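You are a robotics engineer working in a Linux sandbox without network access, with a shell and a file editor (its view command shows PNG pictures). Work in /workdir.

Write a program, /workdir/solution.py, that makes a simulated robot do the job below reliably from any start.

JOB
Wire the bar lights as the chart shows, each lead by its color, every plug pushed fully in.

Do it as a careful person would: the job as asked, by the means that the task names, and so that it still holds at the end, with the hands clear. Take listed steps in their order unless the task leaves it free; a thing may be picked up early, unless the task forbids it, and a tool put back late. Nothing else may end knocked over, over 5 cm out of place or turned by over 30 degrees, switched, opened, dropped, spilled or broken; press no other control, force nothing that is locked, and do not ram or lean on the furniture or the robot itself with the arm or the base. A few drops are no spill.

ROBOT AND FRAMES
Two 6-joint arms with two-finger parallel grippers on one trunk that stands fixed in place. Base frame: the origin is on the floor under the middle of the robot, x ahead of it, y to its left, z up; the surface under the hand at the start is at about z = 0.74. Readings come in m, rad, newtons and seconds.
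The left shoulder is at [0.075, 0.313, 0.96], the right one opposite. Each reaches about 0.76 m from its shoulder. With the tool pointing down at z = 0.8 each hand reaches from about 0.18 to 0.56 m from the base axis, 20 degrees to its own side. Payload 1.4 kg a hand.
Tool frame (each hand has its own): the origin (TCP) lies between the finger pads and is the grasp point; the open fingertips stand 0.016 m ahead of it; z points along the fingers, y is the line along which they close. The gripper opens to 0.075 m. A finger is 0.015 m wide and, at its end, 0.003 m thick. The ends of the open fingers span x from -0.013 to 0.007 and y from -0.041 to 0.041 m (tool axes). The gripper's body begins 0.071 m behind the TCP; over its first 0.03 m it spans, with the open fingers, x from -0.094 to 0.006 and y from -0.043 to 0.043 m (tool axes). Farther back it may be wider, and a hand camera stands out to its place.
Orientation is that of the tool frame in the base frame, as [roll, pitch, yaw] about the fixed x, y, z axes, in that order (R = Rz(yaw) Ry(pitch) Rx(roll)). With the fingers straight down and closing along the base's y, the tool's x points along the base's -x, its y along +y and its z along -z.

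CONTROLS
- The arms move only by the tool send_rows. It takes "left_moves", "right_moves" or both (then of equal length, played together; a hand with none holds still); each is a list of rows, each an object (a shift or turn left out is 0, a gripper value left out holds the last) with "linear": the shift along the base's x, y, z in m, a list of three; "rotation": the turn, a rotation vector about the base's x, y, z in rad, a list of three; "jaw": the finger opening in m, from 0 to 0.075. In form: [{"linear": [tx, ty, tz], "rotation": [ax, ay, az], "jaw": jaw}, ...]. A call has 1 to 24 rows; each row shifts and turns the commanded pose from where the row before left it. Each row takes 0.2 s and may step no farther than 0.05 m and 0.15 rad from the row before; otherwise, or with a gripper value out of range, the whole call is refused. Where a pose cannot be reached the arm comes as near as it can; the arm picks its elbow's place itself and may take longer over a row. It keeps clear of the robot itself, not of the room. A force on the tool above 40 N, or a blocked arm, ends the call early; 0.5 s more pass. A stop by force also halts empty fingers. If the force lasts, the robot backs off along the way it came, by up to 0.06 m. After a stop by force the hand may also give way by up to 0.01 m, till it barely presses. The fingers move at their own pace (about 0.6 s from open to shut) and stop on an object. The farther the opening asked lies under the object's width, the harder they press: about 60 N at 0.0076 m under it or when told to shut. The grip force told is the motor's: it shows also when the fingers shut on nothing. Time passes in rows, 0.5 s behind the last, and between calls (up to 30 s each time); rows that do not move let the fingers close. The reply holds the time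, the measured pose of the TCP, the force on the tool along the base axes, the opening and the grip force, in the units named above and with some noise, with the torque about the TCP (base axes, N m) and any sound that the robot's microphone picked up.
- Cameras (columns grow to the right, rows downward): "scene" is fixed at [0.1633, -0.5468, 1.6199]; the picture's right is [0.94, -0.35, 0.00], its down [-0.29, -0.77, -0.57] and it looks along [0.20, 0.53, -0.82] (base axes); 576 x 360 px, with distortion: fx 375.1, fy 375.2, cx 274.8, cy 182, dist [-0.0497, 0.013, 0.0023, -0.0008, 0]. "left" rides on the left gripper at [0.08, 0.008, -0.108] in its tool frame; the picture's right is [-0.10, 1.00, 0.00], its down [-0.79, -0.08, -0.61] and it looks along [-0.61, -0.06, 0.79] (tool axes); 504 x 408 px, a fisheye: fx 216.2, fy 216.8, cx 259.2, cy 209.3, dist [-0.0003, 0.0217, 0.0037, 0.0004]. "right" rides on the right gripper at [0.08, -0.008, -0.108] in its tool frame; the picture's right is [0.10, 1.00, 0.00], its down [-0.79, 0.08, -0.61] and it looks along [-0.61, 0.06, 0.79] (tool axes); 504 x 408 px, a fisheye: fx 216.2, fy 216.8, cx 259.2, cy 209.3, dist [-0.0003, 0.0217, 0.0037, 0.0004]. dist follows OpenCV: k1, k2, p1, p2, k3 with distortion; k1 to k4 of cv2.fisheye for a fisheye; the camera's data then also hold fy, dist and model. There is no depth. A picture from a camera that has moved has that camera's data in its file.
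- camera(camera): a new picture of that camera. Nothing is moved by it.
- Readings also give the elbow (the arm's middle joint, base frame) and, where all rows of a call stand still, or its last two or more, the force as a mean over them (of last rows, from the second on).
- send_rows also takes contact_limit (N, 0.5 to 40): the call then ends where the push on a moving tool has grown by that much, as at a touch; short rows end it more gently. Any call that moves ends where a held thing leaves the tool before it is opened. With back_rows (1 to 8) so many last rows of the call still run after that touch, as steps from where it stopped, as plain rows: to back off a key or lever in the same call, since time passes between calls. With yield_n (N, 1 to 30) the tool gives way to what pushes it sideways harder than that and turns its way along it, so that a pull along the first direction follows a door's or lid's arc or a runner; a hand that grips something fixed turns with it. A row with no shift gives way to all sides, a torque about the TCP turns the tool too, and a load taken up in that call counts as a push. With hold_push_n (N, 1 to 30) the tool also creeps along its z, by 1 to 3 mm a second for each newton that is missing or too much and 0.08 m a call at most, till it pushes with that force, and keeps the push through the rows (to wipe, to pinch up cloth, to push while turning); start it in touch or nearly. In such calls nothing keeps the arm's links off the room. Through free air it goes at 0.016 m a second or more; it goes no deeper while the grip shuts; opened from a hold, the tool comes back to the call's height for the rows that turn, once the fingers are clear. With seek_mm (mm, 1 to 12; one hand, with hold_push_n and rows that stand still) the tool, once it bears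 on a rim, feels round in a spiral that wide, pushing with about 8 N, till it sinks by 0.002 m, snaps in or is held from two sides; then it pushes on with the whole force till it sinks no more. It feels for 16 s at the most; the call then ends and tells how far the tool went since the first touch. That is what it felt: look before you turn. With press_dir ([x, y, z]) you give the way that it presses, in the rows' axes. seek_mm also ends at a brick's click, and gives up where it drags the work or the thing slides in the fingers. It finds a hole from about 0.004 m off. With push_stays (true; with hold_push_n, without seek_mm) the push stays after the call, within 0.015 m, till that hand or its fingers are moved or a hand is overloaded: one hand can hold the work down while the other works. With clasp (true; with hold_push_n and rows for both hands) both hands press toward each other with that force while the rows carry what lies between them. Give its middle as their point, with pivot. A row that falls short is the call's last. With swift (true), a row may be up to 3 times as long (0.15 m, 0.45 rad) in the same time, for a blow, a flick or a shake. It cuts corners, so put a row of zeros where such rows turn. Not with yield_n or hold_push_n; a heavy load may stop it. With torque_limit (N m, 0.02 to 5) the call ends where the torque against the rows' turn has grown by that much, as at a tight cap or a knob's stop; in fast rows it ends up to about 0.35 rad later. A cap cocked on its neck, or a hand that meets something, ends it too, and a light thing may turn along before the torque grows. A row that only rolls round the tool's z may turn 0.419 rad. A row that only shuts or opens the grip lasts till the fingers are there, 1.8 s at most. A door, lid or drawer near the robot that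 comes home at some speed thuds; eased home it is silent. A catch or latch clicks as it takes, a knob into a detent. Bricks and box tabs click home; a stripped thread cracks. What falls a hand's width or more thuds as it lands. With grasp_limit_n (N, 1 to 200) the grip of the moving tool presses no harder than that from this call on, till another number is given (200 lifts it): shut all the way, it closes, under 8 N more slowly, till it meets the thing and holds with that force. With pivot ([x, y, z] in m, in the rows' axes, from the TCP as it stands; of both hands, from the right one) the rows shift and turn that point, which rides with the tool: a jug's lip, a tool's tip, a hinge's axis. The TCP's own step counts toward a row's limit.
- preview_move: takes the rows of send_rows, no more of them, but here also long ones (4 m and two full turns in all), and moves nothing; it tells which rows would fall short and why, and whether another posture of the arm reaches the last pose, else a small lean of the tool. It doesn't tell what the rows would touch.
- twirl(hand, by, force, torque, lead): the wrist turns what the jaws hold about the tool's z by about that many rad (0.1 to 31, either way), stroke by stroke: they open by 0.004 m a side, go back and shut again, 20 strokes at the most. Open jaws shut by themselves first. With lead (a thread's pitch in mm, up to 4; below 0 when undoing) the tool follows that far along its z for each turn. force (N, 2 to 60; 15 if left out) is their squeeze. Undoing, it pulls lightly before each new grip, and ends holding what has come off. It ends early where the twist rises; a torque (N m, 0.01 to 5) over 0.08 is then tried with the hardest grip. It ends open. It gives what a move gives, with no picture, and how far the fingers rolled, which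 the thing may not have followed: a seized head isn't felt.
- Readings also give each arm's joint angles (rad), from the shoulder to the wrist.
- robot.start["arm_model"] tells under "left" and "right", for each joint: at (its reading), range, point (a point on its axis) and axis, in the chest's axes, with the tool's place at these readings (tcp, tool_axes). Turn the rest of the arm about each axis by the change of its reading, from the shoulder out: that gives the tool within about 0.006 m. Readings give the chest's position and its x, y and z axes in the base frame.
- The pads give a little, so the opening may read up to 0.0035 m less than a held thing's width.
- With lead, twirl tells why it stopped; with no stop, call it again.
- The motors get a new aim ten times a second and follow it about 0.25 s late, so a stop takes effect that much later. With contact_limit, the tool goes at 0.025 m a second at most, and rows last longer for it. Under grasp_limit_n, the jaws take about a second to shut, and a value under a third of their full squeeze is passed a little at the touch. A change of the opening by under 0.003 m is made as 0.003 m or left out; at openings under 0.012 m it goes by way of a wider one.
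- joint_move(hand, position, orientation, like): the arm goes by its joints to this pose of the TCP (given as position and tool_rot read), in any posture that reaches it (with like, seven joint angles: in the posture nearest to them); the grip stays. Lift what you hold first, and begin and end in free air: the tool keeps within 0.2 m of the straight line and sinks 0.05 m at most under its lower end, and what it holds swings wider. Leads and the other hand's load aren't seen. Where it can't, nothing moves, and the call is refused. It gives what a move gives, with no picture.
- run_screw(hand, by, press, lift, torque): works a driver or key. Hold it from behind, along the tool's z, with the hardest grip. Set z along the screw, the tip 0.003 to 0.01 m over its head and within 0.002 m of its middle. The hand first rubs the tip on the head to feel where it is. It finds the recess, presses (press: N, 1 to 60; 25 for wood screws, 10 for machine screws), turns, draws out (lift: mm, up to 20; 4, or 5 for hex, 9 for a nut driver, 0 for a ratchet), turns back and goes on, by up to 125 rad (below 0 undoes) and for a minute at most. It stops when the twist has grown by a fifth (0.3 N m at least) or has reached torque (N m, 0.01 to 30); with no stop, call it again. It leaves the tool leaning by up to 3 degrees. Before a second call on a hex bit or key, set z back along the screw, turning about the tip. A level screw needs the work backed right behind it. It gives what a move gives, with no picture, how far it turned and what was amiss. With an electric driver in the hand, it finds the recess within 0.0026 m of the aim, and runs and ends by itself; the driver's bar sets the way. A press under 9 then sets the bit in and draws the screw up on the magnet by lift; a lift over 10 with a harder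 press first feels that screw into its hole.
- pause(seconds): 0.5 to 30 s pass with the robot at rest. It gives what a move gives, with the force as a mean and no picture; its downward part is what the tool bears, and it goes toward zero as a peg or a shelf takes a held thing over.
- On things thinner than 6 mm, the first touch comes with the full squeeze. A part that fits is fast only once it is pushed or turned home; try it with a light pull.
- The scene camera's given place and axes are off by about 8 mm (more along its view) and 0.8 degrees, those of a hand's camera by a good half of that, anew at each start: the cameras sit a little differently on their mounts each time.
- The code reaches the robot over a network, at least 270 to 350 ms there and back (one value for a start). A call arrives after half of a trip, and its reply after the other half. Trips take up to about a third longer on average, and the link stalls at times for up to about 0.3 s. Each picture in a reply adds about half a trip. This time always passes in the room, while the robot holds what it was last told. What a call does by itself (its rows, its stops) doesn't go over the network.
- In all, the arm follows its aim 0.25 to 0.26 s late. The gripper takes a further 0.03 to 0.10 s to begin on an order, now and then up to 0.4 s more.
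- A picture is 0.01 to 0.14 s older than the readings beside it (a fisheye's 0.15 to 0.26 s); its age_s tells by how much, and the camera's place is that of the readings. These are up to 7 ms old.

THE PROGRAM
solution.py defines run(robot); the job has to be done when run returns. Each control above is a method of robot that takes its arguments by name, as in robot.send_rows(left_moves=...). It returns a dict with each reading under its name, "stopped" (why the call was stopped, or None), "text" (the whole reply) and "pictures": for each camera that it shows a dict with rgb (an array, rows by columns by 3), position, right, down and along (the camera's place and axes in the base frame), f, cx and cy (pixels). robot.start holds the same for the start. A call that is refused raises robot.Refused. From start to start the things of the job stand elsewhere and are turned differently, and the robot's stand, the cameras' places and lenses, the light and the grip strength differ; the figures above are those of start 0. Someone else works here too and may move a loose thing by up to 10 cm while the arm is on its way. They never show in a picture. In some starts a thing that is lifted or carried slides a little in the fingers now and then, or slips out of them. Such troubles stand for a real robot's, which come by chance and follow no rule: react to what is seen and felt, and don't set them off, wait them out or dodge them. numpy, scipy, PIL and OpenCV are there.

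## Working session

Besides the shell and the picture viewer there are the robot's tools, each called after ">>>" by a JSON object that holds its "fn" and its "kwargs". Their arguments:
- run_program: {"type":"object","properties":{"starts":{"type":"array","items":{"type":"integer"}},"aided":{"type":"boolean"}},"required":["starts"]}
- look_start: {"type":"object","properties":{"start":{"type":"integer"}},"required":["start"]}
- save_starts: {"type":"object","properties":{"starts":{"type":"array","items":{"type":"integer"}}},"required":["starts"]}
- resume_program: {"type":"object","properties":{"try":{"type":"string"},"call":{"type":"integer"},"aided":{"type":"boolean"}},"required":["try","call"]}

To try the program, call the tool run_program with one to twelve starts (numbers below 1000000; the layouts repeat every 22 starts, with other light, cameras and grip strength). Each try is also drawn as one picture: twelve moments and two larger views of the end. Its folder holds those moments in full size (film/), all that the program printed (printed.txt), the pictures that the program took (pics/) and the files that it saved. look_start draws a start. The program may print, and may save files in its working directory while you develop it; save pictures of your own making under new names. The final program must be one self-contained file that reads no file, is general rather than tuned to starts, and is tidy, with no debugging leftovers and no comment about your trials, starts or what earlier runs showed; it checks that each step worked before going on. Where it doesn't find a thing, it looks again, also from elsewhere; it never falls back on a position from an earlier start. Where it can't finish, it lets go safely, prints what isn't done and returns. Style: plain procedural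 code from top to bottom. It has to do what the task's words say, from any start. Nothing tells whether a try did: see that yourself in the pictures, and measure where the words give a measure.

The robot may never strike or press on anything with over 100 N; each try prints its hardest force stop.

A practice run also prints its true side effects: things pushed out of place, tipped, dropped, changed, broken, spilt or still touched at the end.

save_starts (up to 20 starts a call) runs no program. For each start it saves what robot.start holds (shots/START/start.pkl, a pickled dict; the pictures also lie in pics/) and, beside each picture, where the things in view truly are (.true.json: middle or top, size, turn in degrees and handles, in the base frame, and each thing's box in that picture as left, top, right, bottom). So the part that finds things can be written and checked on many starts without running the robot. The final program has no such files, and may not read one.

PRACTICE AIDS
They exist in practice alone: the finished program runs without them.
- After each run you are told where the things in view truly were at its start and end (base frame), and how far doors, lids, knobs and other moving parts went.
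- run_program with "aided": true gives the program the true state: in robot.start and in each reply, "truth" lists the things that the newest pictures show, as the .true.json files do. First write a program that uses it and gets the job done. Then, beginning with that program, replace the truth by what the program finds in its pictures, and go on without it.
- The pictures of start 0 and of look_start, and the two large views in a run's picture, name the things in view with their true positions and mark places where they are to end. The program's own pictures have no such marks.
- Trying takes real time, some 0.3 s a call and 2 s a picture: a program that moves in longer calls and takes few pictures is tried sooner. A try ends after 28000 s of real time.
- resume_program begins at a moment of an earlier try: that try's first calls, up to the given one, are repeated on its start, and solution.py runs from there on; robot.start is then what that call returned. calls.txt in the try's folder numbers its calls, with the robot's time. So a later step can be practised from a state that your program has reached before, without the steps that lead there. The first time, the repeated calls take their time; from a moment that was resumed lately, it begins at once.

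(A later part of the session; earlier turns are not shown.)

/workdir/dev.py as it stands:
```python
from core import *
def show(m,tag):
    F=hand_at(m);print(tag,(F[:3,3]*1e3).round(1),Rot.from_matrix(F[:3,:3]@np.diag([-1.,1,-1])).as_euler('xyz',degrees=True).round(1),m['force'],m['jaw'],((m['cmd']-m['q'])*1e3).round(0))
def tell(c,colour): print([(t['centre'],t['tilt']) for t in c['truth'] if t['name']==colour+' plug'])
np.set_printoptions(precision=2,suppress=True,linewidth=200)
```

```bash
cd /workdir; ls; ls s; wc -l s/p*.py s/dev.py solution.py; cat s/b.sh; cat sh.sh
```

```text
anch.pkl
ba0.pkl
ba0.py
bar.py
build.sh
caldata.pkl
cam.py
core.py
dev.py
e1.py
e2.py
e3.py
e4.py
kin.py
layouts.pkl
mont.py
mv.py
pics
plug.py
poses.pkl
poses2.pkl
poses3.pkl
rect.py
rect2.py
runs
s
sh.sh
shots
solution.py
start0
t1.py
t10.py
t11.py
t12.py
t13.py
t2.py
t3.py
t4.py
t5.py
t6.py
t7.py
t8.py
t9.py
v
P19.pkl
V.pkl
b.sh
ba.py
ba2.py
dev.py
e5.py
e6.py
e7.py
e8.py
ed.py
lay.pkl
lib.py
old
p0_head.py
p1_bar.py
p2_arm.py
p3_look.py
p4_plugs.py
p5_grip.py
p6_insert.py
p9_main.py
t.py
t1.py
t10.py
t11.py
t12.py
t13.py
t14.py
t15.py
t16.py
t17.py
t2.py
t20.py
t21.py
t22.py
t23.py
t24.py
t25.py
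t26.py
t27.py
t28.py
t3.py
t4.py
t5.py
t6.py
t7.py
t8.py
t9.py
views.pkl
x.pkl
    93 s/p0_head.py
   179 s/p1_bar.py
   278 s/p2_arm.py
   118 s/p3_look.py
   172 s/p4_plugs.py
   227 s/p5_grip.py
   196 s/p6_insert.py
    87 s/p9_main.py
    32 s/dev.py
  1382 solution.py
  2764 total
#!/bin/bash
cd /workdir/s; cat p[0-9]_*.py dev.py > lib.py; cat lib.py "$@" > ../solution.py; cd ..; python3 -c "import solution"
#!/bin/bash
# usage: sh.sh run [extra grep -v pattern]
awk '/^errors/{n++; if(n==2){p=1;next}} p||!/^(view|  pic|errors)/' runs/$1/say.txt | grep -v '^  pic\|^view' | grep -v "${2:-zzzz}" | sed "s/np.float64//g; s/np.int64//g; s/array//g; s/  */ /g" | cut -c1-200
```

```bash
cd /workdir/s; cat p0*.py p1*.py p2*.py
```

```text
"""Wires the bar lights as the chart shows.

Everything is planned in the bar's frame: the origin lies on the table under the middle of the
socket faces, x points into the sockets, y to the left and z up. Poses are 4 x 4 matrices.
"""
from itertools import product

import cv2
import numpy as np
from scipy.ndimage import gaussian_filter1d
from scipy.optimize import least_squares, linear_sum_assignment
from scipy.signal import argrelmax
from scipy.spatial.transform import Rotation

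MM = 0.001
X, Y, Z = np.eye(3)
RNG = np.random.default_rng(0)


# ---------------------------------------------------------------- poses and lenses

def turn(w):
    angle = np.linalg.norm(w)
    if angle < 1e-12:
        return np.eye(3)
    x, y, z = w / angle
    K = np.array([[0, -z, y], [z, 0, -x], [-y, x, 0]])
    return np.eye(3) + np.sin(angle) * K + (1 - np.cos(angle)) * K @ K


def frame(position, axes=np.eye(3)):
    T = np.eye(4)
    T[:3, :3], T[:3, 3] = axes, position
    return T


def nudge(T, step):
    return frame(T[:3, 3] + step[:3], turn(np.asarray(step[3:6])) @ T[:3, :3])


def shifted(T, shift):
    return frame(T[:3, 3] + shift, T[:3, :3])


def gap(A, B):
    """The shift and turn that take pose B to pose A."""
    return np.r_[A[:3, 3] - B[:3, 3], Rotation.from_matrix(A[:3, :3] @ B[:3, :3].T).as_rotvec()]


def place(T, points):
    return points @ T[:3, :3].T + T[:3, 3]


def heading(yaw, pitch=0, roll=0):
    """Axes whose x is turned left by yaw and raised by pitch (degrees)."""
    return Rotation.from_euler('xyz', [roll, -pitch, yaw], degrees=True).as_matrix()


def yaw_of(T):
    return np.arctan2(T[1, 0], T[0, 0])


def hand_pose(position, yaw=0, pitch=0, roll=0):
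    """A tool pose: at pitch 0 the fingers point down, with more they swing toward the heading."""
    return frame(position, heading(yaw, pitch, roll) @ np.diag([-1., 1, -1]))


def upright(axes):
    U, _, V = np.linalg.svd(np.array(axes).T)
    return U @ V


def project(lens, eye, points):
    Q = (points - eye[:3, 3]) @ eye[:3, :3]
    r = np.hypot(Q[..., 0], Q[..., 1]) + 1e-12
    t = np.arctan2(r, Q[..., 2])
    k, t2 = lens['dist'], t * t
    scale = t * (1 + t2 * (k[0] + t2 * (k[1] + t2 * (k[2] + t2 * k[3])))) / r
    return Q[..., :2] * scale[..., None] * [lens['f'], lens['fy']] + [lens['cx'], lens['cy']]


def in_view(lens, uv):
    rows, columns = lens['rgb'].shape[:2]
    u, v = uv[..., 0], uv[..., 1]
    inside = (u > 3) & (u < columns - 4) & (v > 3) & (v < rows - 4)
    return inside & (np.hypot(u - lens['cx'], v - lens['cy']) < 1.11 * lens['f'])


def sample(image, uv, how=cv2.INTER_LINEAR):
    flat = np.float32(uv).reshape(-1, uv.shape[-2], 2)
    return cv2.remap(image, flat, None, how).reshape(uv.shape[:-1] + image.shape[2:])


# ---------------------------------------------------------------- the bar

# The sockets from left to right: unit, label, y.
SOCKETS = {'driver OUT': .2549, 'dimmer IN': .1777, 'dimmer OUT': .1376, 'splitter IN': .0754, 'splitter A': .0393,
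           'splitter B': .0032, 'splitter C': -.033, 'amber IN': -.1061, 'white IN': -.1864, 'blue IN': -.2665}
HOLE_HEIGHT = .025
# The units' middles and half widths, then the units and their board as boxes.
UNITS = [(.255, .035), (.1577, .04), (.0212, .075), (-.1061, .029), (-.1864, .029), (-.2665, .029)]
BAR = np.array([([.001, y - w, 0], [.057, y + w, .048]) for y, w in UNITS] + [([-.004, -.31, 0], [.062, .31, .009])])
CHART_FOOT, CHART_LEAN = .183, .67           # the chart's sheet stands behind the bar and leans back
CHART_SCALE, CHART_ROW = .66, .135           # it draws the sockets to this scale, and their plugs at this height
SEATED = {}                                  # socket: the colour of the plug that is in it


def arc(u, v, ru, rv, start, end):
    t = np.radians(np.linspace(start, end, 17))
    return list(zip(u + ru * np.cos(t), v + rv * np.sin(t)))


LETTERS = {
    'IN': [[(-5.6, -4.2), (-5.6, 4.2)], [(-1.6, -4.2), (-1.6, 4.2), (5.4, -4.2), (5.4, 4.2)]],
    'OUT': [arc(-9.3, 0, 4, 4.3, 0, 360), [(-2, 4.2)] + arc(1.1, -1.3, 3.1, 3, 180, 360) + [(4.2, 4.2)],
            [(7.3, 4.2), (13.6, 4.2)], [(10.4, 4.2), (10.4, -4.2)]],
    'A': [[(-3.7, -4.2), (0, 4.3), (3.7, -4.2)], [(-2.5, -1.9), (2.5, -1.9)]],
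    'B': [[(-3.2, .2)] + arc(1, 2.2, 2.1, 2, -90, 90) + [(-3.2, 4.2), (-3.2, -4.2)] + arc(1.2, -2, 2.3, 2.2, -90, 90)],
    'C': [arc(.1, 0, 3.9, 4.3, 40, 320)]}


def drawn(width, height, strokes, pen):
    """A pattern with 2 px to the mm, from strokes given in mm about its middle."""
    image = np.zeros((height * 8, width * 8), np.uint8)
    for stroke in strokes:
        line = np.int32([((u + width / 2) * 8, (height / 2 - v) * 8) for u, v in stroke])
        cv2.polylines(image, [line], False, 255, int(pen * 8))
    return cv2.resize(np.float32(image) / 255, (width * 2, height * 2), interpolation=cv2.INTER_AREA)


def bar_marks():
    """What can be matched on the bar: kind, middle, the pattern's up direction and the pattern."""
    marks = []
    dot = [[(0, 0), (0, 0)]]
    ring = drawn(14, 14, [arc(0, 0, 3.6, 3.6, 0, 360)], 1.3) - .3 * drawn(14, 14, dot, 5.5)
    step = drawn(16, 10, [[(-20, -10), (20, -10)]], 20)
    for name, y in SOCKETS.items():
        unit, label = name.split()
        pale = unit in ('driver', 'dimmer')
        letters = drawn({'IN': 22, 'OUT': 34}.get(label, 18), 15, LETTERS[label], 2)
        marks.append(('label', [.0007, y, .0397 if pale else .04], Z, -letters if pale else letters))
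        marks.append(('hole', [0, y, HOLE_HEIGHT], Z, ring if unit == 'splitter' else -drawn(14, 14, dot, 6)))
        if not pale:
            marks.append(('edge', [.001, y, .011], Z, step[2:-2]))
        if unit == 'splitter':
            marks.append(('edge', [.0573, y, .0472], X, -step))
    marks += [('edge', [-.0036, y, .0003], Z, step[1:-1]) for y in np.arange(-.29, .3, .029)]
    marks.append(('text', [.0302, .021, .049], X, drawn(104, 24, [[(-40, 0), (40, 0)]], 9)))
    marks += [('lamp', [.0298, UNITS[i][0], .0538], X, sign * drawn(58, 58, dot, 46)) for i, sign in ((3, 1), (5, -1))]
    return [(kind, np.array(middle), up, pattern) for kind, middle, up, pattern in marks]


def bar_swatches():
    """Points on and before the bar, with their rough brightness and warmth."""
    rows = []
    for y in np.arange(-.33, .331, .01):
        rows.append((-.02, y, 0, .85, 0))
        if abs(y) < .305:
            rows.append((-.008, y, .004, .4, .1))
        for i, (low, high) in enumerate(BAR[:6]):
            if low[1] + .003 < y < high[1] - .003:
                rows += [(0, y, z, (.55, .75, .15, .3, .3, .3)[i], 0) for z in (.014, .028)]
                for x in (.008, .02, .034, .046):
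                    if i > 2 and np.hypot(x - .027, y - (low[1] + high[1]) / 2) < .022:
                        rows.append((x, y, .052) + ((.6, .6), (.85, 0), (.55, -.5))[i - 3])
                    else:
                        rows.append((x, y, .048, (.6, .85, .2, .45, .45, .45)[i], 0))
    return np.array(rows)


MARKS = bar_marks()
SWATCHES = bar_swatches()
TRUST = {'label': 1, 'hole': .8, 'edge': .4, 'text': .4, 'lamp': .25}


def behind_bar(eye, points, grow=-MM):
    """Which points the bar hides from this camera."""
    ray = (points - eye[:3, 3] + 1e-9)[..., None, :]
    a, b = (BAR[:, 0] - grow - eye[:3, 3]) / ray, (BAR[:, 1] + grow - eye[:3, 3]) / ray
    enter, leave = np.minimum(a, b).max(-1), np.maximum(a, b).min(-1)
    return ((enter < leave) & (enter > 0) & (enter < 1)).any(-1)


def likeness(picture, eyes, blur):
    """How much the picture looks like the bar, for each of these camera poses."""
    Q = np.einsum('knj,kji->kni', SWATCHES[:, :3] - eyes[:, None, :3, 3], eyes[:, :3, :3])
    uv = project(picture, np.eye(4), Q)
    shown = sample(picture['free'], uv)
    count = shown.sum(1, keepdims=True) + 1
    total = 0
    for name, expected, weight in (('grey', SWATCHES[:, 3], 1), ('warm', SWATCHES[:, 4], .5)):
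        found = sample(cv2.GaussianBlur(picture[name], (0, 0), blur), uv)
        a, b = [(v - (v * shown).sum(1, keepdims=True) / count) * shown for v in (found, expected)]
        total += weight * (a * b).sum(1) / np.sqrt((a * a).sum(1) * (b * b).sum(1) + 1)
    return total * np.sqrt(count[:, 0] / len(SWATCHES))


def rough_eye(picture, eye, doubt):
    """A random search about eye for the camera pose that explains the picture best."""
    spread = doubt * np.array([.02] * 3 + [.05] * 3)
    mean, cover = np.zeros(6), np.diag(spread ** 2)
    for count in [500] * 2 + [200] * 12:
        steps = RNG.multivariate_normal(mean, cover, count)
        score = likeness(picture, np.array([nudge(eye, s) for s in steps]), 1.5) - .004 * ((steps / spread) ** 2).sum(1)
        best = steps[np.argsort(-score)[:20]]
        mean, cover = best.mean(0), np.cov(best.T) + .25 * cover
    return nudge(eye, mean)


def peak(a, b, c):
    return .5 * (a - c) / min(a - 2 * b + c, -1e-9)


def match_marks(picture, eye, reach):
    """Looks for each mark within reach px of its expected place. Gives kind, point, pixel, weights."""
    found = []
    for index, (kind, middle, up, pattern) in enumerate(MARKS):
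        h, w = pattern.shape
        axes = np.array([-Y, up]) * MM
        probes = middle + np.array([[0, 0], [1, 0], [0, 1], [-w / 5, 0], [w / 5, 0], [0, -h / 5], [0, h / 5]]) @ axes
        uv = project(picture, eye, probes)
        view = eye[:3, 3] - middle
        if np.cross(-Y, up) @ view < .2 * np.linalg.norm(view) or sample(picture['free'], uv).min() < .5 \
                or behind_bar(eye, probes[[0, 3, 4]]).any():
            continue
        per_px = np.linalg.inv((uv[1:3] - uv[0]).T)
        grain = np.linalg.norm(per_px, axis=1)
        if kind in ('label', 'hole') and grain.max() > 4.2:
            continue
        edge = kind == 'edge'
        ru, rv = np.int32(np.clip(2 * reach * grain, 3, 50)) * [not edge, 1]
        u, v = np.meshgrid(np.arange(w + 2 * ru) - (w - 1) / 2 - ru, (h - 1) / 2 + rv - np.arange(h + 2 * rv))
        pixels = project(picture, eye, middle + np.dstack([u, v]) / 2 @ axes)
        patch = sample(picture['warm' if kind == 'lamp' else 'grey'], pixels, cv2.INTER_CUBIC)
        soft = cv2.GaussianBlur(pattern, (0, 0), 1.6 * grain[0], sigmaY=1.6 * grain[1], borderType=cv2.BORDER_REPLICATE)
        score = cv2.matchTemplate(patch, soft, cv2.TM_CCOEFF_NORMED)
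        i, j = np.unravel_index(score.argmax(), score.shape)
        if score[i, j] < (.8 if edge else .65) or i in (0, 2 * rv) or (not edge and j in (0, 2 * ru)):
            continue
        offset = np.array([0 if edge else j - ru + peak(*score[i, j - 1:j + 2]), rv - i - peak(*score[i - 1:i + 2, j])])
        weights = np.array([per_px[1] / grain[1], [0, 0]]) if edge else np.eye(2)
        found.append((kind, middle, project(picture, eye, middle + offset / 2 @ axes), weights * TRUST[kind], index))
    return found


def fit_eye(picture, guess, doubt, reaches):
    """The camera's pose from the bar's marks, with its information matrix; None where too few fit."""
    eye = guess
    for reach in reaches:
        found = match_marks(picture, eye, reach)
        if len(found) < 6:
            return None
        kinds, points, pixels, weights, index = map(np.array, zip(*found))

        def misfit(T):
            return np.einsum('nij,nj->ni', weights, project(picture, T, points) - pixels).ravel()

        for _ in range(8):
            r = misfit(eye)
            slope = np.stack([(misfit(nudge(eye, e)) - r) / 1e-5 for e in np.eye(6) * 1e-5], 1)
            size = np.linalg.norm(r.reshape(-1, 2), axis=1)
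            w = np.repeat(1 / (1 + (6 * size / reach) ** 2), 2) / .2 ** 2
            information = slope.T @ (w[:, None] * slope)
            pull = slope.T @ (w * r) + gap(eye, guess) / doubt ** 2
            eye = nudge(eye, -np.linalg.solve(information + np.diag(doubt ** -2.), pull))
    good = size < .7
    picture['found'] = [f for f, g in zip(found, good) if g]  #DEV
    if (kinds[good] == 'label').sum() < 3 or good.sum() < max(10, .7 * len(good)):
        return None
    return eye, information


# ---------------------------------------------------------------- the arms

JOINTS = [0, 1, 3, 4, 5, 6]                            # the third of the seven readings never moves
DRAG = np.array([3, 15, 7.5, 9, 7, 5]) * 1e-3          # how far friction keeps a joint behind its command
PLAY = np.array([2.7, .4, 0, .5, 1.1, .8]) * 1e-3      # how far backlash keeps it behind its reading
SAG = np.array([0, 26, -18, 79, 100, 0]) * 1e-3        # how far it bends unread, per m of the hand's lever
ELBOW = .65                                            # with the elbow straighter, the readings cannot be trusted
STIFFNESS = np.array([80., 80, 80, 10, 10, 10])        # N m / rad
# What an arm learns of itself: joint offsets, its camera's mount, where the bar stands.
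ERROR_SIZES = np.r_[[.009] * 3, [.06] * 3, .005, .005, .008, [.005] * 3, .2, .2, .02]
BAR_GUESS = np.array([.5, 0, .74])
ARMS = {}


def read_pose(reply, name):
    return frame(reply[name + '_position'], Rotation.from_euler('xyz', reply[name + '_tool_rot']).as_matrix())


def new_arm(start, name):
    model, chest, lens = start['arm_model'][name], np.array(start['chest position']), start['pictures'][name]
    axes, at = np.array(model['axis'])[JOINTS], np.array(model['at'])[JOINTS]
    eye = frame(lens['position'], upright([lens['right'], lens['down'], lens['along']]))
    return dict(name=name, side=1 if name == 'left' else -1, at=at, range=np.array(model['range'])[JOINTS].T,
                points=np.array(model['point'])[JOINTS] + chest, axes=axes / np.linalg.norm(axes, axis=1)[:, None],
                home=frame(chest + model['tcp'], upright(model['tool_axes'])), lens=lens,
                mount=np.linalg.inv(read_pose(start, name)) @ eye, errors=np.zeros(15), views=[], tips=[],
                q=at, command=at, slack=np.zeros(6), jaw=start[name + '_grip_width'], force=np.zeros(3),
                parked=False, snapped=False)


def forward(arm, q):
    """The tool's pose in the base frame by the robot's own model, and its Jacobian."""
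    R, t, axes, points = np.eye(3), np.zeros(3), [], []
    for axis, point, angle in zip(arm['axes'], arm['points'], q - arm['at']):
        axes.append(R @ axis)
        points.append(R @ point + t)
        R = R @ turn(axis * angle)
        t = points[-1] - R @ point
    T = frame(t, R) @ arm['home']
    return T, np.vstack([np.cross(axes, T[:3, 3] - points).T, np.transpose(axes)])


def inverse(arm, goal, q):
    scale = np.array([1, 1, 1, .2, .2, .2])
    for _ in range(30):
        T, J = forward(arm, q)
        error, J = gap(goal, T) * scale, J * scale[:, None]
        if np.linalg.norm(error) < 2e-5:
            break
        step = np.linalg.solve(J.T @ J + 1e-5 * np.eye(6), J.T @ error)
        before, q = q, np.clip(q + step * min(1, .5 / abs(step).max()), *(arm['range'] + [[-.15], [.15]]))
        if abs(q - before).max() < 1e-4:
            break
    return q, np.linalg.norm(error)


def sag(T, J):
    """How far the hand's weight bends each joint."""
    lever = -.12 * T[:3, 2]
    return -SAG * (J[2] + J[3] * lever[1] - J[4] * lever[0])


def hand_at(arm, q=None, slack=None, errors=None):
    """Where the tool truly is, in the bar's frame."""
    q, slack, errors = [arm[k] if v is None else v for k, v in (('q', q), ('slack', slack), ('errors', errors))]
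    T, J = forward(arm, q + errors[:6] - PLAY * slack)
    return shifted(nudge(T, J @ sag(T, J)), errors[12:15] - BAR_GUESS)


def mount_of(arm):
    return nudge(arm['mount'], arm['errors'][6:12])


def joints_for(arm, goal, seed=None, margin=.04):
    """The joint readings at which the tool truly is at goal; None where it is out of reach."""
    goal, offsets = shifted(goal, BAR_GUESS - arm['errors'][12:15]), arm['errors'][:6]
    if seed is None:
        away = goal[:3, 3] - .15 * goal[:3, 2] - arm['points'][0]
        seed = np.array([-np.arctan2(away[1], away[0]), .7, 1.4, .5, 1.57, 0])
    q, error = inverse(arm, goal, seed + offsets)
    q = q - offsets - sag(*forward(arm, q))
    if error < 3e-4 and min((q - arm['range'][0]).min(), (arm['range'][1] - q).min()) > margin:
        return q


def reaches(arm, poses, margin=.06):
    q = None
    for pose in poses:
        q = joints_for(arm, pose, q, margin)
        if q is None or q[2] < ELBOW:
            return False
    return True


def calibrate(arm):
    def misfit(x):
        errors = x * ERROR_SIZES
        mount = nudge(arm['mount'], errors[6:12])
        views = [W @ gap(eye, hand_at(arm, q, slack, errors) @ mount) for q, slack, eye, W in arm['views']]
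        tips = [(project(arm['lens'], mount, point) - uv) / [.4, 1] for point, uv in arm['tips']]
        return np.concatenate([x] + views + tips)

    arm['errors'] = least_squares(misfit, arm['errors'] / ERROR_SIZES, loss='soft_l1', f_scale=2.5, max_nfev=8).x * ERROR_SIZES


# ---------------------------------------------------------------- the gripper's shape and the room it needs

# Cuts through a finger along the tool's z: z, x of its slanted edge, thickness.
FINGER = np.array([(16, -5, 2), (8, -12.5, 3.2), (0, -20, 4.5), (-10, -29, 7), (-19, -37, 10.5), (-28, -45, 14),
                   (-35, -60, 17), (-42, -75, 20), (-55, -80, 23), (-71, -94, 23)]) * MM
HOUSING = np.array(list(product(np.linspace(-.094, .006, 5), np.linspace(-.05, .05, 5), (-.071, -.1)))
                   + list(product((-.08, -.044, -.008), (-.035, .035), (-.14, -.18, -.22)))
                   + list(product((.03, .064, .096), (-.022, .022), (-.094, -.124))))
OBSTACLES = np.concatenate([
    BAR, [([.008, y - .02, 0], [.048, y + .02, z]) for (y, _), z in zip(UNITS, (.05, .068, .05, .06, .06, .06))],
    [([CHART_FOOT + CHART_LEAN * z, -.213, 0], [.6, .213, z + .02]) for z in np.arange(0, .27, .02)],
    [([-.2, .383, 0], [.6, 1, .072]), ([-.2, -1, 0], [.6, -.44, .03])]])


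def finger_points(jaw, side):
    """One finger's corners and edges, cut by cut."""
    return np.array([[(x, side * (jaw / 2 + y), z) for x in np.linspace(front, .006, 5) for y in (0, thick)]
                     for z, front, thick in FINGER])


def gripper_points(jaw):
    return np.concatenate([finger_points(jaw, side).reshape(-1, 3) for side in (-1, 1)] + [HOUSING])


def seated_plugs():
    return [([-.04, SOCKETS[socket] - .007, .017], [0, SOCKETS[socket] + .007, .032]) for socket in SEATED]


def clearance(points):
    """How near the points come to the bar and its plugs, the chart's stand and the things at either side."""
    boxes = np.array(list(OBSTACLES) + seated_plugs())
    out = np.maximum(boxes[:, 0] - points[:, None], points[:, None] - boxes[:, 1])
    return (np.linalg.norm(np.maximum(out, 0), axis=-1) + np.minimum(out.max(-1), 0)).min()


def headroom(hand, jaw):
    points = place(hand, gripper_points(jaw))
    return min(clearance(points), points[:, 2].min())


def unhidden(arm, jaw, rim):
    """1 where the hand's camera sees past its own gripper, keeping rim px off it."""
    lens, mount = arm['lens'], mount_of(arm)
    hidden = np.zeros(lens['rgb'].shape[:2], np.uint8)
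    parts = [HOUSING[HOUSING[:, 0] < .01]]
    for side in (-1, 1):
        cuts = finger_points(jaw, side)
        parts += [np.r_[a, b] for a, b in zip(cuts, cuts[1:])]
    for part in parts:
        cv2.fillConvexPoly(hidden, cv2.convexHull(np.int32(16 * project(lens, mount, part))), 1, shift=4)
    hidden = cv2.dilate(hidden, np.ones((2 * rim + 1, 2 * rim + 1)))
    pixels = np.dstack(np.meshgrid(np.arange(hidden.shape[1]), np.arange(hidden.shape[0])))
    return np.float32(in_view(lens, pixels) & (hidden == 0))


# ---------------------------------------------------------------- moving

def send(robot, arm, rows, **options):
    reply = robot.send_rows(**{arm['name'] + '_moves': rows}, **options)
    q = inverse(arm, read_pose(reply, arm['name']), np.array(reply[arm['name'] + '_joint angles'])[JOINTS])[0]
    arm.update(slack=np.clip(arm['slack'] + (q - arm['q']) / .002, -1, 1), q=q, parked=False,
               jaw=reply[arm['name'] + '_grip_width'], force=np.array(reply[arm['name'] + '_contact_force']))
    arm['snapped'] = arm['snapped'] or 'snap' in reply['text']
    arm['cut short'] = bool(reply['stopped']) or 'out of reach' in reply['text']
    log_move(arm, reply)  #DEV
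    return reply


def rows_through(arm, path):
    poses = [forward(arm, q)[0] for q in path]
    return [dict(linear=list(s[:3]), rotation=list(s[3:])) for s in (gap(b, a) for a, b in zip(poses, poses[1:]))]


def command(robot, arm, path, pace=1., jaw=None):
    """Leads the commanded joints along path, easing in and out. False where the robot cut it short."""
    path = np.array([arm['command']] + list(path))
    fine = np.concatenate([np.linspace(a, b, 6, endpoint=False) for a, b in zip(path, path[1:])] + [path[-1:]])
    poses = [forward(arm, q)[0] for q in fine]
    steps = np.array([gap(b, a) for a, b in zip(poses, poses[1:])])
    effort = np.maximum(np.linalg.norm(steps[:, :3], axis=1) / .04, np.linalg.norm(steps[:, 3:], axis=1) / .13)
    effort = np.r_[0, np.cumsum(effort + 1e-6)]
    count = int(effort[-1] / pace) + 2 + 3 * (effort[-1] > .5)
    speeds = np.minimum(np.minimum(np.arange(count) + 1, np.arange(count, 0, -1) - .5), 3)
    marks = np.r_[0, np.cumsum(speeds)] / speeds.sum() * effort[-1]
    rows = rows_through(arm, np.array([np.interp(marks, effort, joint) for joint in fine.T]).T)
    if jaw is not None:
        rows[0]['jaw'] = jaw
    for i in range(0, len(rows), 24):
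        send(robot, arm, rows[i:i + 24])
        if arm['cut short']:
            arm['command'] = arm['q']
            return False
    arm['command'] = path[-1]
    return True


def drive(robot, arm, path, pace=1., jaw=None):
    """Moves through these joint readings in free air, leading each joint by its friction and backlash."""
    aims, last, aim = [], arm['q'] - PLAY * arm['slack'], arm['command']
    fine = abs(path[-1] - last).max() < .04
    for q in path:
        way = np.sign(q - last) * (abs(q - last) > .0012)
        lead = DRAG * np.where(fine & (way * (aim - last) < 0), .6, 1)
        aims += [np.where(way == 0, aim, end + way * (lead + PLAY)) for end in (last, q)]
        aim, last = aims[-1], np.where(way == 0, last, q)
    done = command(robot, arm, aims, pace, jaw)
    arm['command'] = arm['q'] + np.clip(arm['command'] - arm['q'] + way * .1 * done, -DRAG, DRAG)
    return done


def glide(robot, arm, goals, pace=.5, jaw=None):
    """Moves the tool in straight lines through these poses."""
    path, pose = [arm['q']], hand_at(arm)
    for goal in goals:
        step = gap(goal, pose)
        count = int(max(np.linalg.norm(step[:3]) / .03, np.linalg.norm(step[3:]) / .2)) + 1
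        for k in range(1, count + 1):
            path.append(joints_for(arm, nudge(pose, step * k / count), path[-1], 0))
            if path[-1] is None:
                return False
        pose = goal
    return drive(robot, arm, path[1:], pace, jaw)


def settle(robot, arm, goal, within, tries=4):
    for _ in range(tries):
        if np.linalg.norm(gap(goal, hand_at(arm)) * [1, 1, 1, .04, .04, .04]) > within:
            glide(robot, arm, [goal], .3)


def nearest(arm, goal, q, firmness=.1):
    """Joint readings that bring the tool to goal's place, turned as nearly like goal as the arm can."""
    low, high = arm['range'] + [[.04], [-.04]]
    low[2] = min(ELBOW, max(low[2], q[2]))
    weights = np.array([1, 1, 1] + [firmness] * 3)
    return least_squares(lambda q: gap(goal, hand_at(arm, q)) * weights, np.clip(q, low + 1e-6, high - 1e-6),
                         bounds=(low, high), max_nfev=12).x


def travel(robot, arm, q, jaw=None, pace=1.):
    """Goes to the joint readings q, in an arc high enough to clear everything."""
    if q is None:
        return False
    other = ARMS['right' if arm['name'] == 'left' else 'left']
    if not other['parked'] and q is not arm.get('rest'):
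        park(robot, other)
    shares = np.array([0, .03, .08, .18, .34, .5, .66, .82, .92, .97, 1])
    line = [arm['q'] + (q - arm['q']) * s for s in shares]
    wide = max(arm['jaw'], jaw or 0)
    ends = [(hand[:3, 3], headroom(hand, wide)) for hand in (hand_at(arm), hand_at(arm, q))]

    def clear(hand):
        return headroom(hand, wide) > min([.035] + [room - .002 + .3 * np.linalg.norm(hand[:3, 3] - spot) for spot, room in ends])

    for height in (0, .03, .06, .1, .15):
        lifts = height * np.sqrt(np.minimum(1, 5 * np.minimum(shares, 1 - shares)))
        path = [nearest(arm, shifted(hand_at(arm, p), lift * Z), p) if lift else p for p, lift in zip(line, lifts)]
        if all(clear(hand_at(arm, p)) for p in path[1:-1]):
            break
    return drive(robot, arm, path[1:], pace, jaw)


def park(robot, arm):
    """Takes the hand up and out to its own side."""
    arm['rest'] = inverse(arm, hand_pose([.22, arm['side'] * .52, 1.02], arm['side'] * 30, 10), arm['at'])[0]
    travel(robot, arm, arm['rest'])
    arm['parked'] = True


def set_jaw(robot, arm, jaw):
    send(robot, arm, [{'jaw': jaw}, {}, {}])
```

```bash
cd /workdir/s; cat p3*.py p4*.py
```

```text
# ---------------------------------------------------------------- looking

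def look(robot, arm):
    """A picture from the hand's camera, taken with the arm at rest."""
    for _ in range(4):
        reply = robot.camera(camera=arm['name'])
        picture = dict(reply['pictures'][arm['name']])
        log_picture(arm, picture, reply)  #DEV
        if np.linalg.norm(picture['position'] - (forward(arm, arm['q'])[0] @ arm['mount'])[:3, 3]) < .0025:
            break
        say('DRIFT', arm['q'])  #DEV
        send(robot, arm, [{}] * 6)
    return prepared(arm, picture)


def prepared(arm, picture):
    rgb = np.float32(picture['rgb']) / 255
    picture.update(eye=hand_at(arm) @ mount_of(arm), free=unhidden(arm, arm['jaw'], 2 if arm['tips'] else 6), grey=rgb.mean(2),
                   warm=(rgb[..., 0] - rgb[..., 2]) / (rgb[..., 0] + rgb[..., 2] + .1))
    return picture


def learn_from(arm, picture, eye):
    """Adds the bar as this picture shows it to what the arm knows of itself."""
    fit = fit_eye(picture, eye, np.array([.02] * 3 + [.06] * 3), (8, 4, 2.5))
    if fit:
        cover = 2 * np.linalg.inv(fit[1] + np.eye(6)) + np.diag([.0004] * 3 + [.002] * 3) ** 2
        arm['views'].append((arm['q'], arm['slack'], fit[0], np.linalg.cholesky(np.linalg.inv(cover)).T))
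        say('view', gap(fit[0], picture['eye']) * [1e3, 1e3, 1e3, 57, 57, 57], len(picture['found']))  #DEV
        calibrate(arm)
        picture['eye'] = fit[0]
    return bool(fit)


def find_bar(arm, picture):
    shifts = np.array(list(product(np.arange(-.16, .161, .01), np.arange(-.26, .261, .015), [0])))
    score = likeness(picture, np.array([shifted(picture['eye'], s) for s in shifts]), 3)
    for _ in range(6):
        shift = shifts[score.argmax()]
        score[np.linalg.norm(shifts - shift, axis=1) < .04] = -9
        if learn_from(arm, picture, rough_eye(picture, shifted(picture['eye'], shift), 1)):
            return True
    return False


def finger_tip(grey, near):
    """The pixel at which a finger's dark outline has grown 6 px wide."""
    u, v = np.int32(near)
    window = grey[v - 25:v + 35, u - 30:u + 31]
    dark, bright = np.percentile(window, [5, 70])
    cover = np.clip((bright - window) / (bright - dark), 0, 1)
    parts = cv2.connectedComponents(np.uint8(cover > .6))[1]
    finger = parts == np.bincount(parts[-1], cover[-1] > .6).argmax()
    cover = np.clip((cover - .1) / .8, 0, 1) * cv2.dilate(np.uint8(finger), np.ones((5, 5)))
    widths = cover.sum(1)
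    i = max(1, np.argmax(widths > 6))
    column = np.average(np.arange(61), weights=cover[i - 1:i + 1].sum(0) + 1e-9)
    return np.array([u - 30 + column, v - 25 + np.interp(6, widths[i - 1:i + 1], [i - 1, i])])


# Poses from which the left hand sees the bar (mirrored for the right): x, y, z, yaw, pitch, roll.
STUDY_POSES = [(-.06, .2, .15, -10, 30, 10), (-.05, .24, .13, -45, 20, -10), (-.07, .04, .11, 25, 15, 10),
               (-.04, .08, .075, 0, 30, 0), (-.05, -.06, .1, -50, 35, -10), (-.02, .16, .2, -30, 15, 0),
               (-.08, .12, .14, -20, 5, 15), (-.04, .16, .08, 30, 40, -10), (0, .1, .12, -70, 15, 15),
               (0, .2, .11, 60, 20, -15), (-.04, -.16, .09, -45, 35, 0), (.02, -.04, .11, -30, 35, 0),
               (-.06, .12, .1, 0, 20, 0), (-.06, .02, .12, -20, 25, 0)]


def study_bar(robot, arm):
    """Finds the bar, and learns from several views of it where the hand and its camera truly are."""
    side, greys = arm['side'], []
    for x, y in ((-.12, .12), (-.12, 0), (-.16, .24), (-.06, .1)):
        if travel(robot, arm, joints_for(arm, hand_pose([x, side * y, .18], 0, 20)), .075) and find_bar(arm, look(robot, arm)):
            break
    else:
        return False
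    for x, y, z, yaw, pitch, roll in STUDY_POSES:
        hand = hand_pose([x, side * y, z], side * yaw, pitch, side * roll)
        if len(arm['views']) < 13 and reaches(arm, [hand], .04) and travel(robot, arm, joints_for(arm, hand)):
            picture = look(robot, arm)
            greys.append(picture['grey'])
            if len(arm['views']) < 4 or not learn_from(arm, picture, picture['eye']):
                learn_from(arm, picture, rough_eye(picture, picture['eye'], .5))
    if len(arm['views']) < 5:
        return False
    for tip in np.array([[.006, -.0393, .012], [.006, .0393, .012]]):
        arm['tips'].append((tip, finger_tip(np.max(greys, 0), project(arm['lens'], mount_of(arm), tip))))
    calibrate(arm)
    say('errors', arm['errors'] * 1e3)  #DEV
    return True


def sharpness(lens, free, eye, points):
    """How well a camera at eye shows these points on the table, from 0 to 1."""
    view = eye[:3, 3] - points
    distance = np.linalg.norm(view, axis=-1)
    grain = distance / lens['f'] / np.sqrt(np.clip(view[..., 2] / distance, .01, 1))
    shown = (sample(free, project(lens, eye, points)) > .9) & ~behind_bar(eye, points)
    return shown * np.clip((.002 - grain) / .001, 0, 1)


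def best_view(points, weights, busy=None):
    """The arm and joint readings from which the weighted points are seen best."""
    middle, options = np.average(points, 0, weights), []
    for arm in ARMS.values():
        free, mount = unhidden(arm, 0, 12), mount_of(arm)
        for _ in range(500):
            eye = middle * [1, 1, 0] + RNG.uniform([-.12, -.25, .16], [.04, .25, .28])
            hand = hand_pose([0, 0, 0], *RNG.uniform([-100, -10, -25], [100, 30, 25]))
            hand[:3, 3] = eye - (hand @ mount)[:3, 3]
            gain = sharpness(arm['lens'], free, hand @ mount, points) @ weights
            options.append((gain * (.85 if arm['parked'] else 1), arm, hand))
    for gain, arm, hand in sorted(options, key=lambda option: -option[0]):
        if headroom(hand, .03) > .03 and reaches(arm, [hand]):
            return arm, joints_for(arm, hand)
    return options[0][1], None


# ---------------------------------------------------------------- finding plugs

COLOURS = ['black', 'yellow', 'green', 'red', 'blue']
# A plug's frame lies in the middle of its body, with x along the pin.
BODY = np.array([(x * a, y * b, z * c) for x, y, z in product((-1, 1), repeat=3)
                 for a, b, c in ((12.5, 5, 5), (11.5, 6, 5), (11.5, 5, 6))]) * MM
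RING = np.array([(0, np.cos(t), np.sin(t)) for t in np.arange(8) * np.pi / 4])
BOOT = np.r_[RING * .004 - .0125 * X, RING * .003 - .023 * X]
STUB = np.r_[RING * .002 - .023 * X, RING * .002 - .031 * X]
PIN_TIP = .0225 * X
# The table is mapped in cells of a millimetre, at the height of a lying plug's axis.
CORNER = np.array([-.2, -.44])
GRID = np.dstack([*(np.mgrid[:440, :840] * MM + CORNER[:, None, None]), np.full((440, 840), .006)])
CLUTTER = {colour: np.zeros((440, 840), bool) for colour in COLOURS}    # where each lead was last seen
LOOSE = {colour: [] for colour in COLOURS}                              # its loose plugs: pose, doubt (mm)


def cells(points):
    return np.clip(np.int32(np.rint((points[..., :2] - CORNER) / MM)), 0, [439, 839])


def cast(eye, points):
    """Where these points appear on the table's map from a camera at eye."""
    return (eye + (points - eye) * (eye[2] - .006) / np.maximum(eye[2] - points[:, 2:], .01))[:, :2]


def tints(rgb):
    """How surely each pixel has each lead's colour, for colours given relative to the table's."""
    r, g, b = np.moveaxis(rgb, -1, 0)
    hues = np.clip([(np.minimum(r, 1.25 * g) - b) / (r + .15) / .5 - .25, (g - np.maximum(r, b)) / (g + .15) / .4,
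                    (r - np.maximum(1.3 * g, b)) / (r + .15) / .55, (b - np.maximum(r, g)) / (b + .15) / .45], 0, 1)
    dark = np.clip((.58 - rgb.max(-1)) / .26, 0, 1) * np.clip(1.4 - 2 * hues.max(0), 0, 1)
    return np.concatenate([dark[None], hues])


def table_view(picture):
    """Lays the picture on the table's map: its tints, and each cell's blur (mm; inf where it is hidden)."""
    eye = picture['eye'][:3, 3]
    uv = project(picture, picture['eye'], GRID)
    distance = np.linalg.norm(GRID - eye, axis=-1)
    blur = np.float32(distance / picture['f'] * np.sqrt(distance / (eye[2] - .006)) / MM)
    hidden = np.uint8((sample(picture['free'], uv) < .9) | (GRID[..., 1] > .383))
    solids = [np.array(list(product(*zip(low, high)))) for low, high in list(OBSTACLES[:13]) + seated_plugs()]
    solids.append(np.array([(CHART_FOOT + z * CHART_LEAN, y, z) for y in (-.21, .21) for z in (0, .9 * eye[2])]))
    for corners in solids:
        outline = (cast(eye, corners) - CORNER)[:, ::-1] / MM
        cv2.fillConvexPoly(hidden, cv2.convexHull(np.int32(outline)), 1)
    blur[cv2.dilate(hidden, np.ones((3, 3))) > 0] = np.inf
    rgb = sample(np.float32(picture['rgb']), uv, cv2.INTER_CUBIC)
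    table = rgb[(blur < 3) & (GRID[..., 0] > -.17)][::7]
    picture['white'] = np.median(table, 0) if len(table) > 300 else np.percentile(picture['rgb'], 85, (0, 1))
    picture.update(tints=dict(zip(COLOURS, tints(rgb / np.float32(picture['white'] + 1)))), blur=blur)


def outside(corners, points):
    """How far the points lie outside the corners' convex outline; negative inside."""
    hull = corners[cv2.convexHull(np.float32(corners), returnPoints=False)[:, 0]]
    normals = (np.roll(hull, -1, 0) - hull)[:, ::-1] * [1, -1]
    normals /= np.linalg.norm(normals, axis=1)[:, None] + 1e-12
    return (points @ normals.T - (hull * normals).sum(1)).max(1)


def lying(x, y, yaw, rise=0, tilt=0):
    return frame([x, y, .006 + rise], turn(yaw * Z) @ turn(-tilt * Y))


def patch(picture, colour, spot, half):
    """The camera's place, and the cells in view about this spot with their tint."""
    i, j = cells(spot)
    window = np.s_[max(0, i - half):i + half + 1, max(0, j - half):j + half + 1]
    shown = np.isfinite(picture['blur'][window])
    return picture['eye'][:3, 3], GRID[window][shown][:, :2], picture['tints'][colour][window][shown]


def beyond(x, eye, points):
    """How far (mm) cells lie outside a plug's outline. x: the outline's growth, then the arguments of lying."""
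    plug = lying(*x[1:])
    return np.min([outside(cast(eye, place(plug, part)), points) for part in (BODY, BOOT, STUB)], 0) / MM - x[0]


def tint_misfit(x, patches, soft):
    parts = [.5 - .5 * np.tanh(beyond(x, eye, points) / soft) - tint for eye, points, tint in patches]
    return np.concatenate(parts + [np.multiply(x, [2, 0, 0, 0, 60, 8][:len(x)])])


def fit_outline(x, patches, band, soft):
    """The plug near x that explains the tints best, the misfit, and how many cells it rests on."""
    near = [abs(beyond(x, eye, points)) < band for eye, points, _ in patches]
    patches = [(eye, points[k], tint[k]) for (eye, points, tint), k in zip(patches, near)]
    fit = least_squares(tint_misfit, x, args=(patches, soft), x_scale=[1, MM, MM, .08, MM, .08][:len(x)],
                        loss='soft_l1', f_scale=.3, max_nfev=8)
    return fit.x, np.sqrt(np.mean(fit.fun ** 2)) + .1 * max(0, abs(fit.x[0]) - 1), min(k.sum() for k in near)


def fit_lying(picture, colour, spot):
    patches = [patch(picture, colour, spot, 36)]
    x = min(([0, *spot, yaw] for yaw in np.arange(16) * np.pi / 8), key=lambda x: (tint_misfit(x, patches, 2) ** 2).sum())
    x = min((fit_outline(np.add(x, [0, 0, 0, flip]), patches, 7, 2)[0] for flip in (0, np.pi)),
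            key=lambda x: (tint_misfit(x, patches, 1.5) ** 2).sum())
    x, misfit, count = fit_outline(x, patches, 3, 1)
    return lying(*x[1:]), misfit, min(1, count / 600)


def fit_raised(pictures, colour, plug):
    """A plug that the first picture shows from above, fitted to all the pictures with its height left free."""
    eye, spot = pictures[0]['eye'][:3, 3], plug[:3, 3]
    patches = [patch(picture, colour, spot[:2], 60) for picture in pictures]
    guesses = [[0, *(spot + (eye - spot) * rise / (eye[2] - .006))[:2], yaw_of(plug), rise, 0] for rise in np.arange(-.004, .033, .004)]
    x = min(guesses, key=lambda x: (tint_misfit(x, patches, 2) ** 2).sum())
    x, misfit, count = fit_outline(fit_outline(x, patches, 6, 2)[0], patches, 3, 1)
    say('raised', np.array(x) * [1, 1e3, 1e3, 57, 1e3, 57], round(misfit, 2), count)  #DEV
    return lying(*x[1:5], x[5] * (abs(x[5]) > .23)) if misfit < .42 and count > 150 else None


def note_plugs(picture):
    """Brings the map and the list of loose plugs up to date from a picture."""
    table_view(picture)
    blur = picture['blur']
    for colour, tint in picture['tints'].items():
        CLUTTER[colour][blur < 2] = tint[blur < 2] > .45
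        if list(SEATED.values()).count(colour) == 2:
            continue
        thick = cv2.morphologyEx(np.uint8((tint > .5) & (blur < 2.1)), cv2.MORPH_OPEN, cv2.getStructuringElement(cv2.MORPH_ELLIPSE, (8, 8)))
        _, _, sizes, middles = cv2.connectedComponentsWithStats(thick)
        found = []
        for size, middle in zip(sizes[1:], middles[1:]):
            if 120 < size[4] < 1200 and max(size[2:4]) < 70:
                spot = middle[::-1] * MM + CORNER
                pose, misfit, share = fit_lying(picture, colour, spot)
                picture.setdefault('fits', []).append((colour, pose, misfit, share, blur[tuple(cells(spot))], size[4]))  #DEV
                if misfit < .45 and share > .3:
                    found.append((pose, min(2, blur[tuple(cells(spot))]) / min(1, share + .15) ** 2 + 2 * (misfit > .3)))
        for pose, old_doubt in LOOSE[colour]:
            same = [k for k, (new, _) in enumerate(found) if np.linalg.norm(new[:3, 3] - pose[:3, 3]) < .02]
            if same and found[same[0]][1] > max(1.3, old_doubt):
                found[same[0]] = pose, old_doubt
            elif not same and blur[tuple(cells(place(pose, BODY)).T)].max() > 1.6:
                found.append((pose, old_doubt))
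        LOOSE[colour] = found


def other_leads(colour):
    return np.any([taken for other, taken in CLUTTER.items() if other != colour], 0)


def buried(colour):
    """How many cells of other leads lie in the gaps of this one, as they do where they cross over it."""
    bridged = cv2.morphologyEx(np.uint8(CLUTTER[colour]), cv2.MORPH_CLOSE, np.ones((7, 31)))
    return ((bridged > CLUTTER[colour]) & other_leads(colour)).sum()


AREA = np.array(list(product([-.18, -.155, -.13, -.105, -.08, -.055, -.03, -.008, .066, .085, .11, .135, .16, .18],
                             np.arange(-.39, .37, .025), [.006])))


def find_plugs(robot, colour, count):
    """Looks about, first where they are suspected, till count loose plugs of this colour are seen well."""
    unseen = np.ones(len(AREA))
    for _ in range(14):
        if sum(doubt < 1.8 for _, doubt in LOOSE[colour]) >= count or unseen.max() < .6:
            break
        interest = 1. + 3 * cv2.dilate(np.uint8(CLUTTER[colour]), np.ones((41, 41)))[tuple(cells(AREA).T)]
        for pose, doubt in LOOSE[colour]:
            interest += 60 * (doubt >= 1.8) * (np.linalg.norm(AREA - pose[:3, 3], axis=1) < .04)
        arm, q = best_view(AREA, interest * unseen ** 3 + 1e-6)
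        travel(robot, arm, q, 0)
        picture = look(robot, arm)
        note_plugs(picture)
        unseen = np.minimum(unseen, 1 - sharpness(picture, picture['free'], picture['eye'], AREA))
    return [pose for pose, doubt in sorted(LOOSE[colour], key=lambda seen: seen[1]) if doubt < 5][:count]
```

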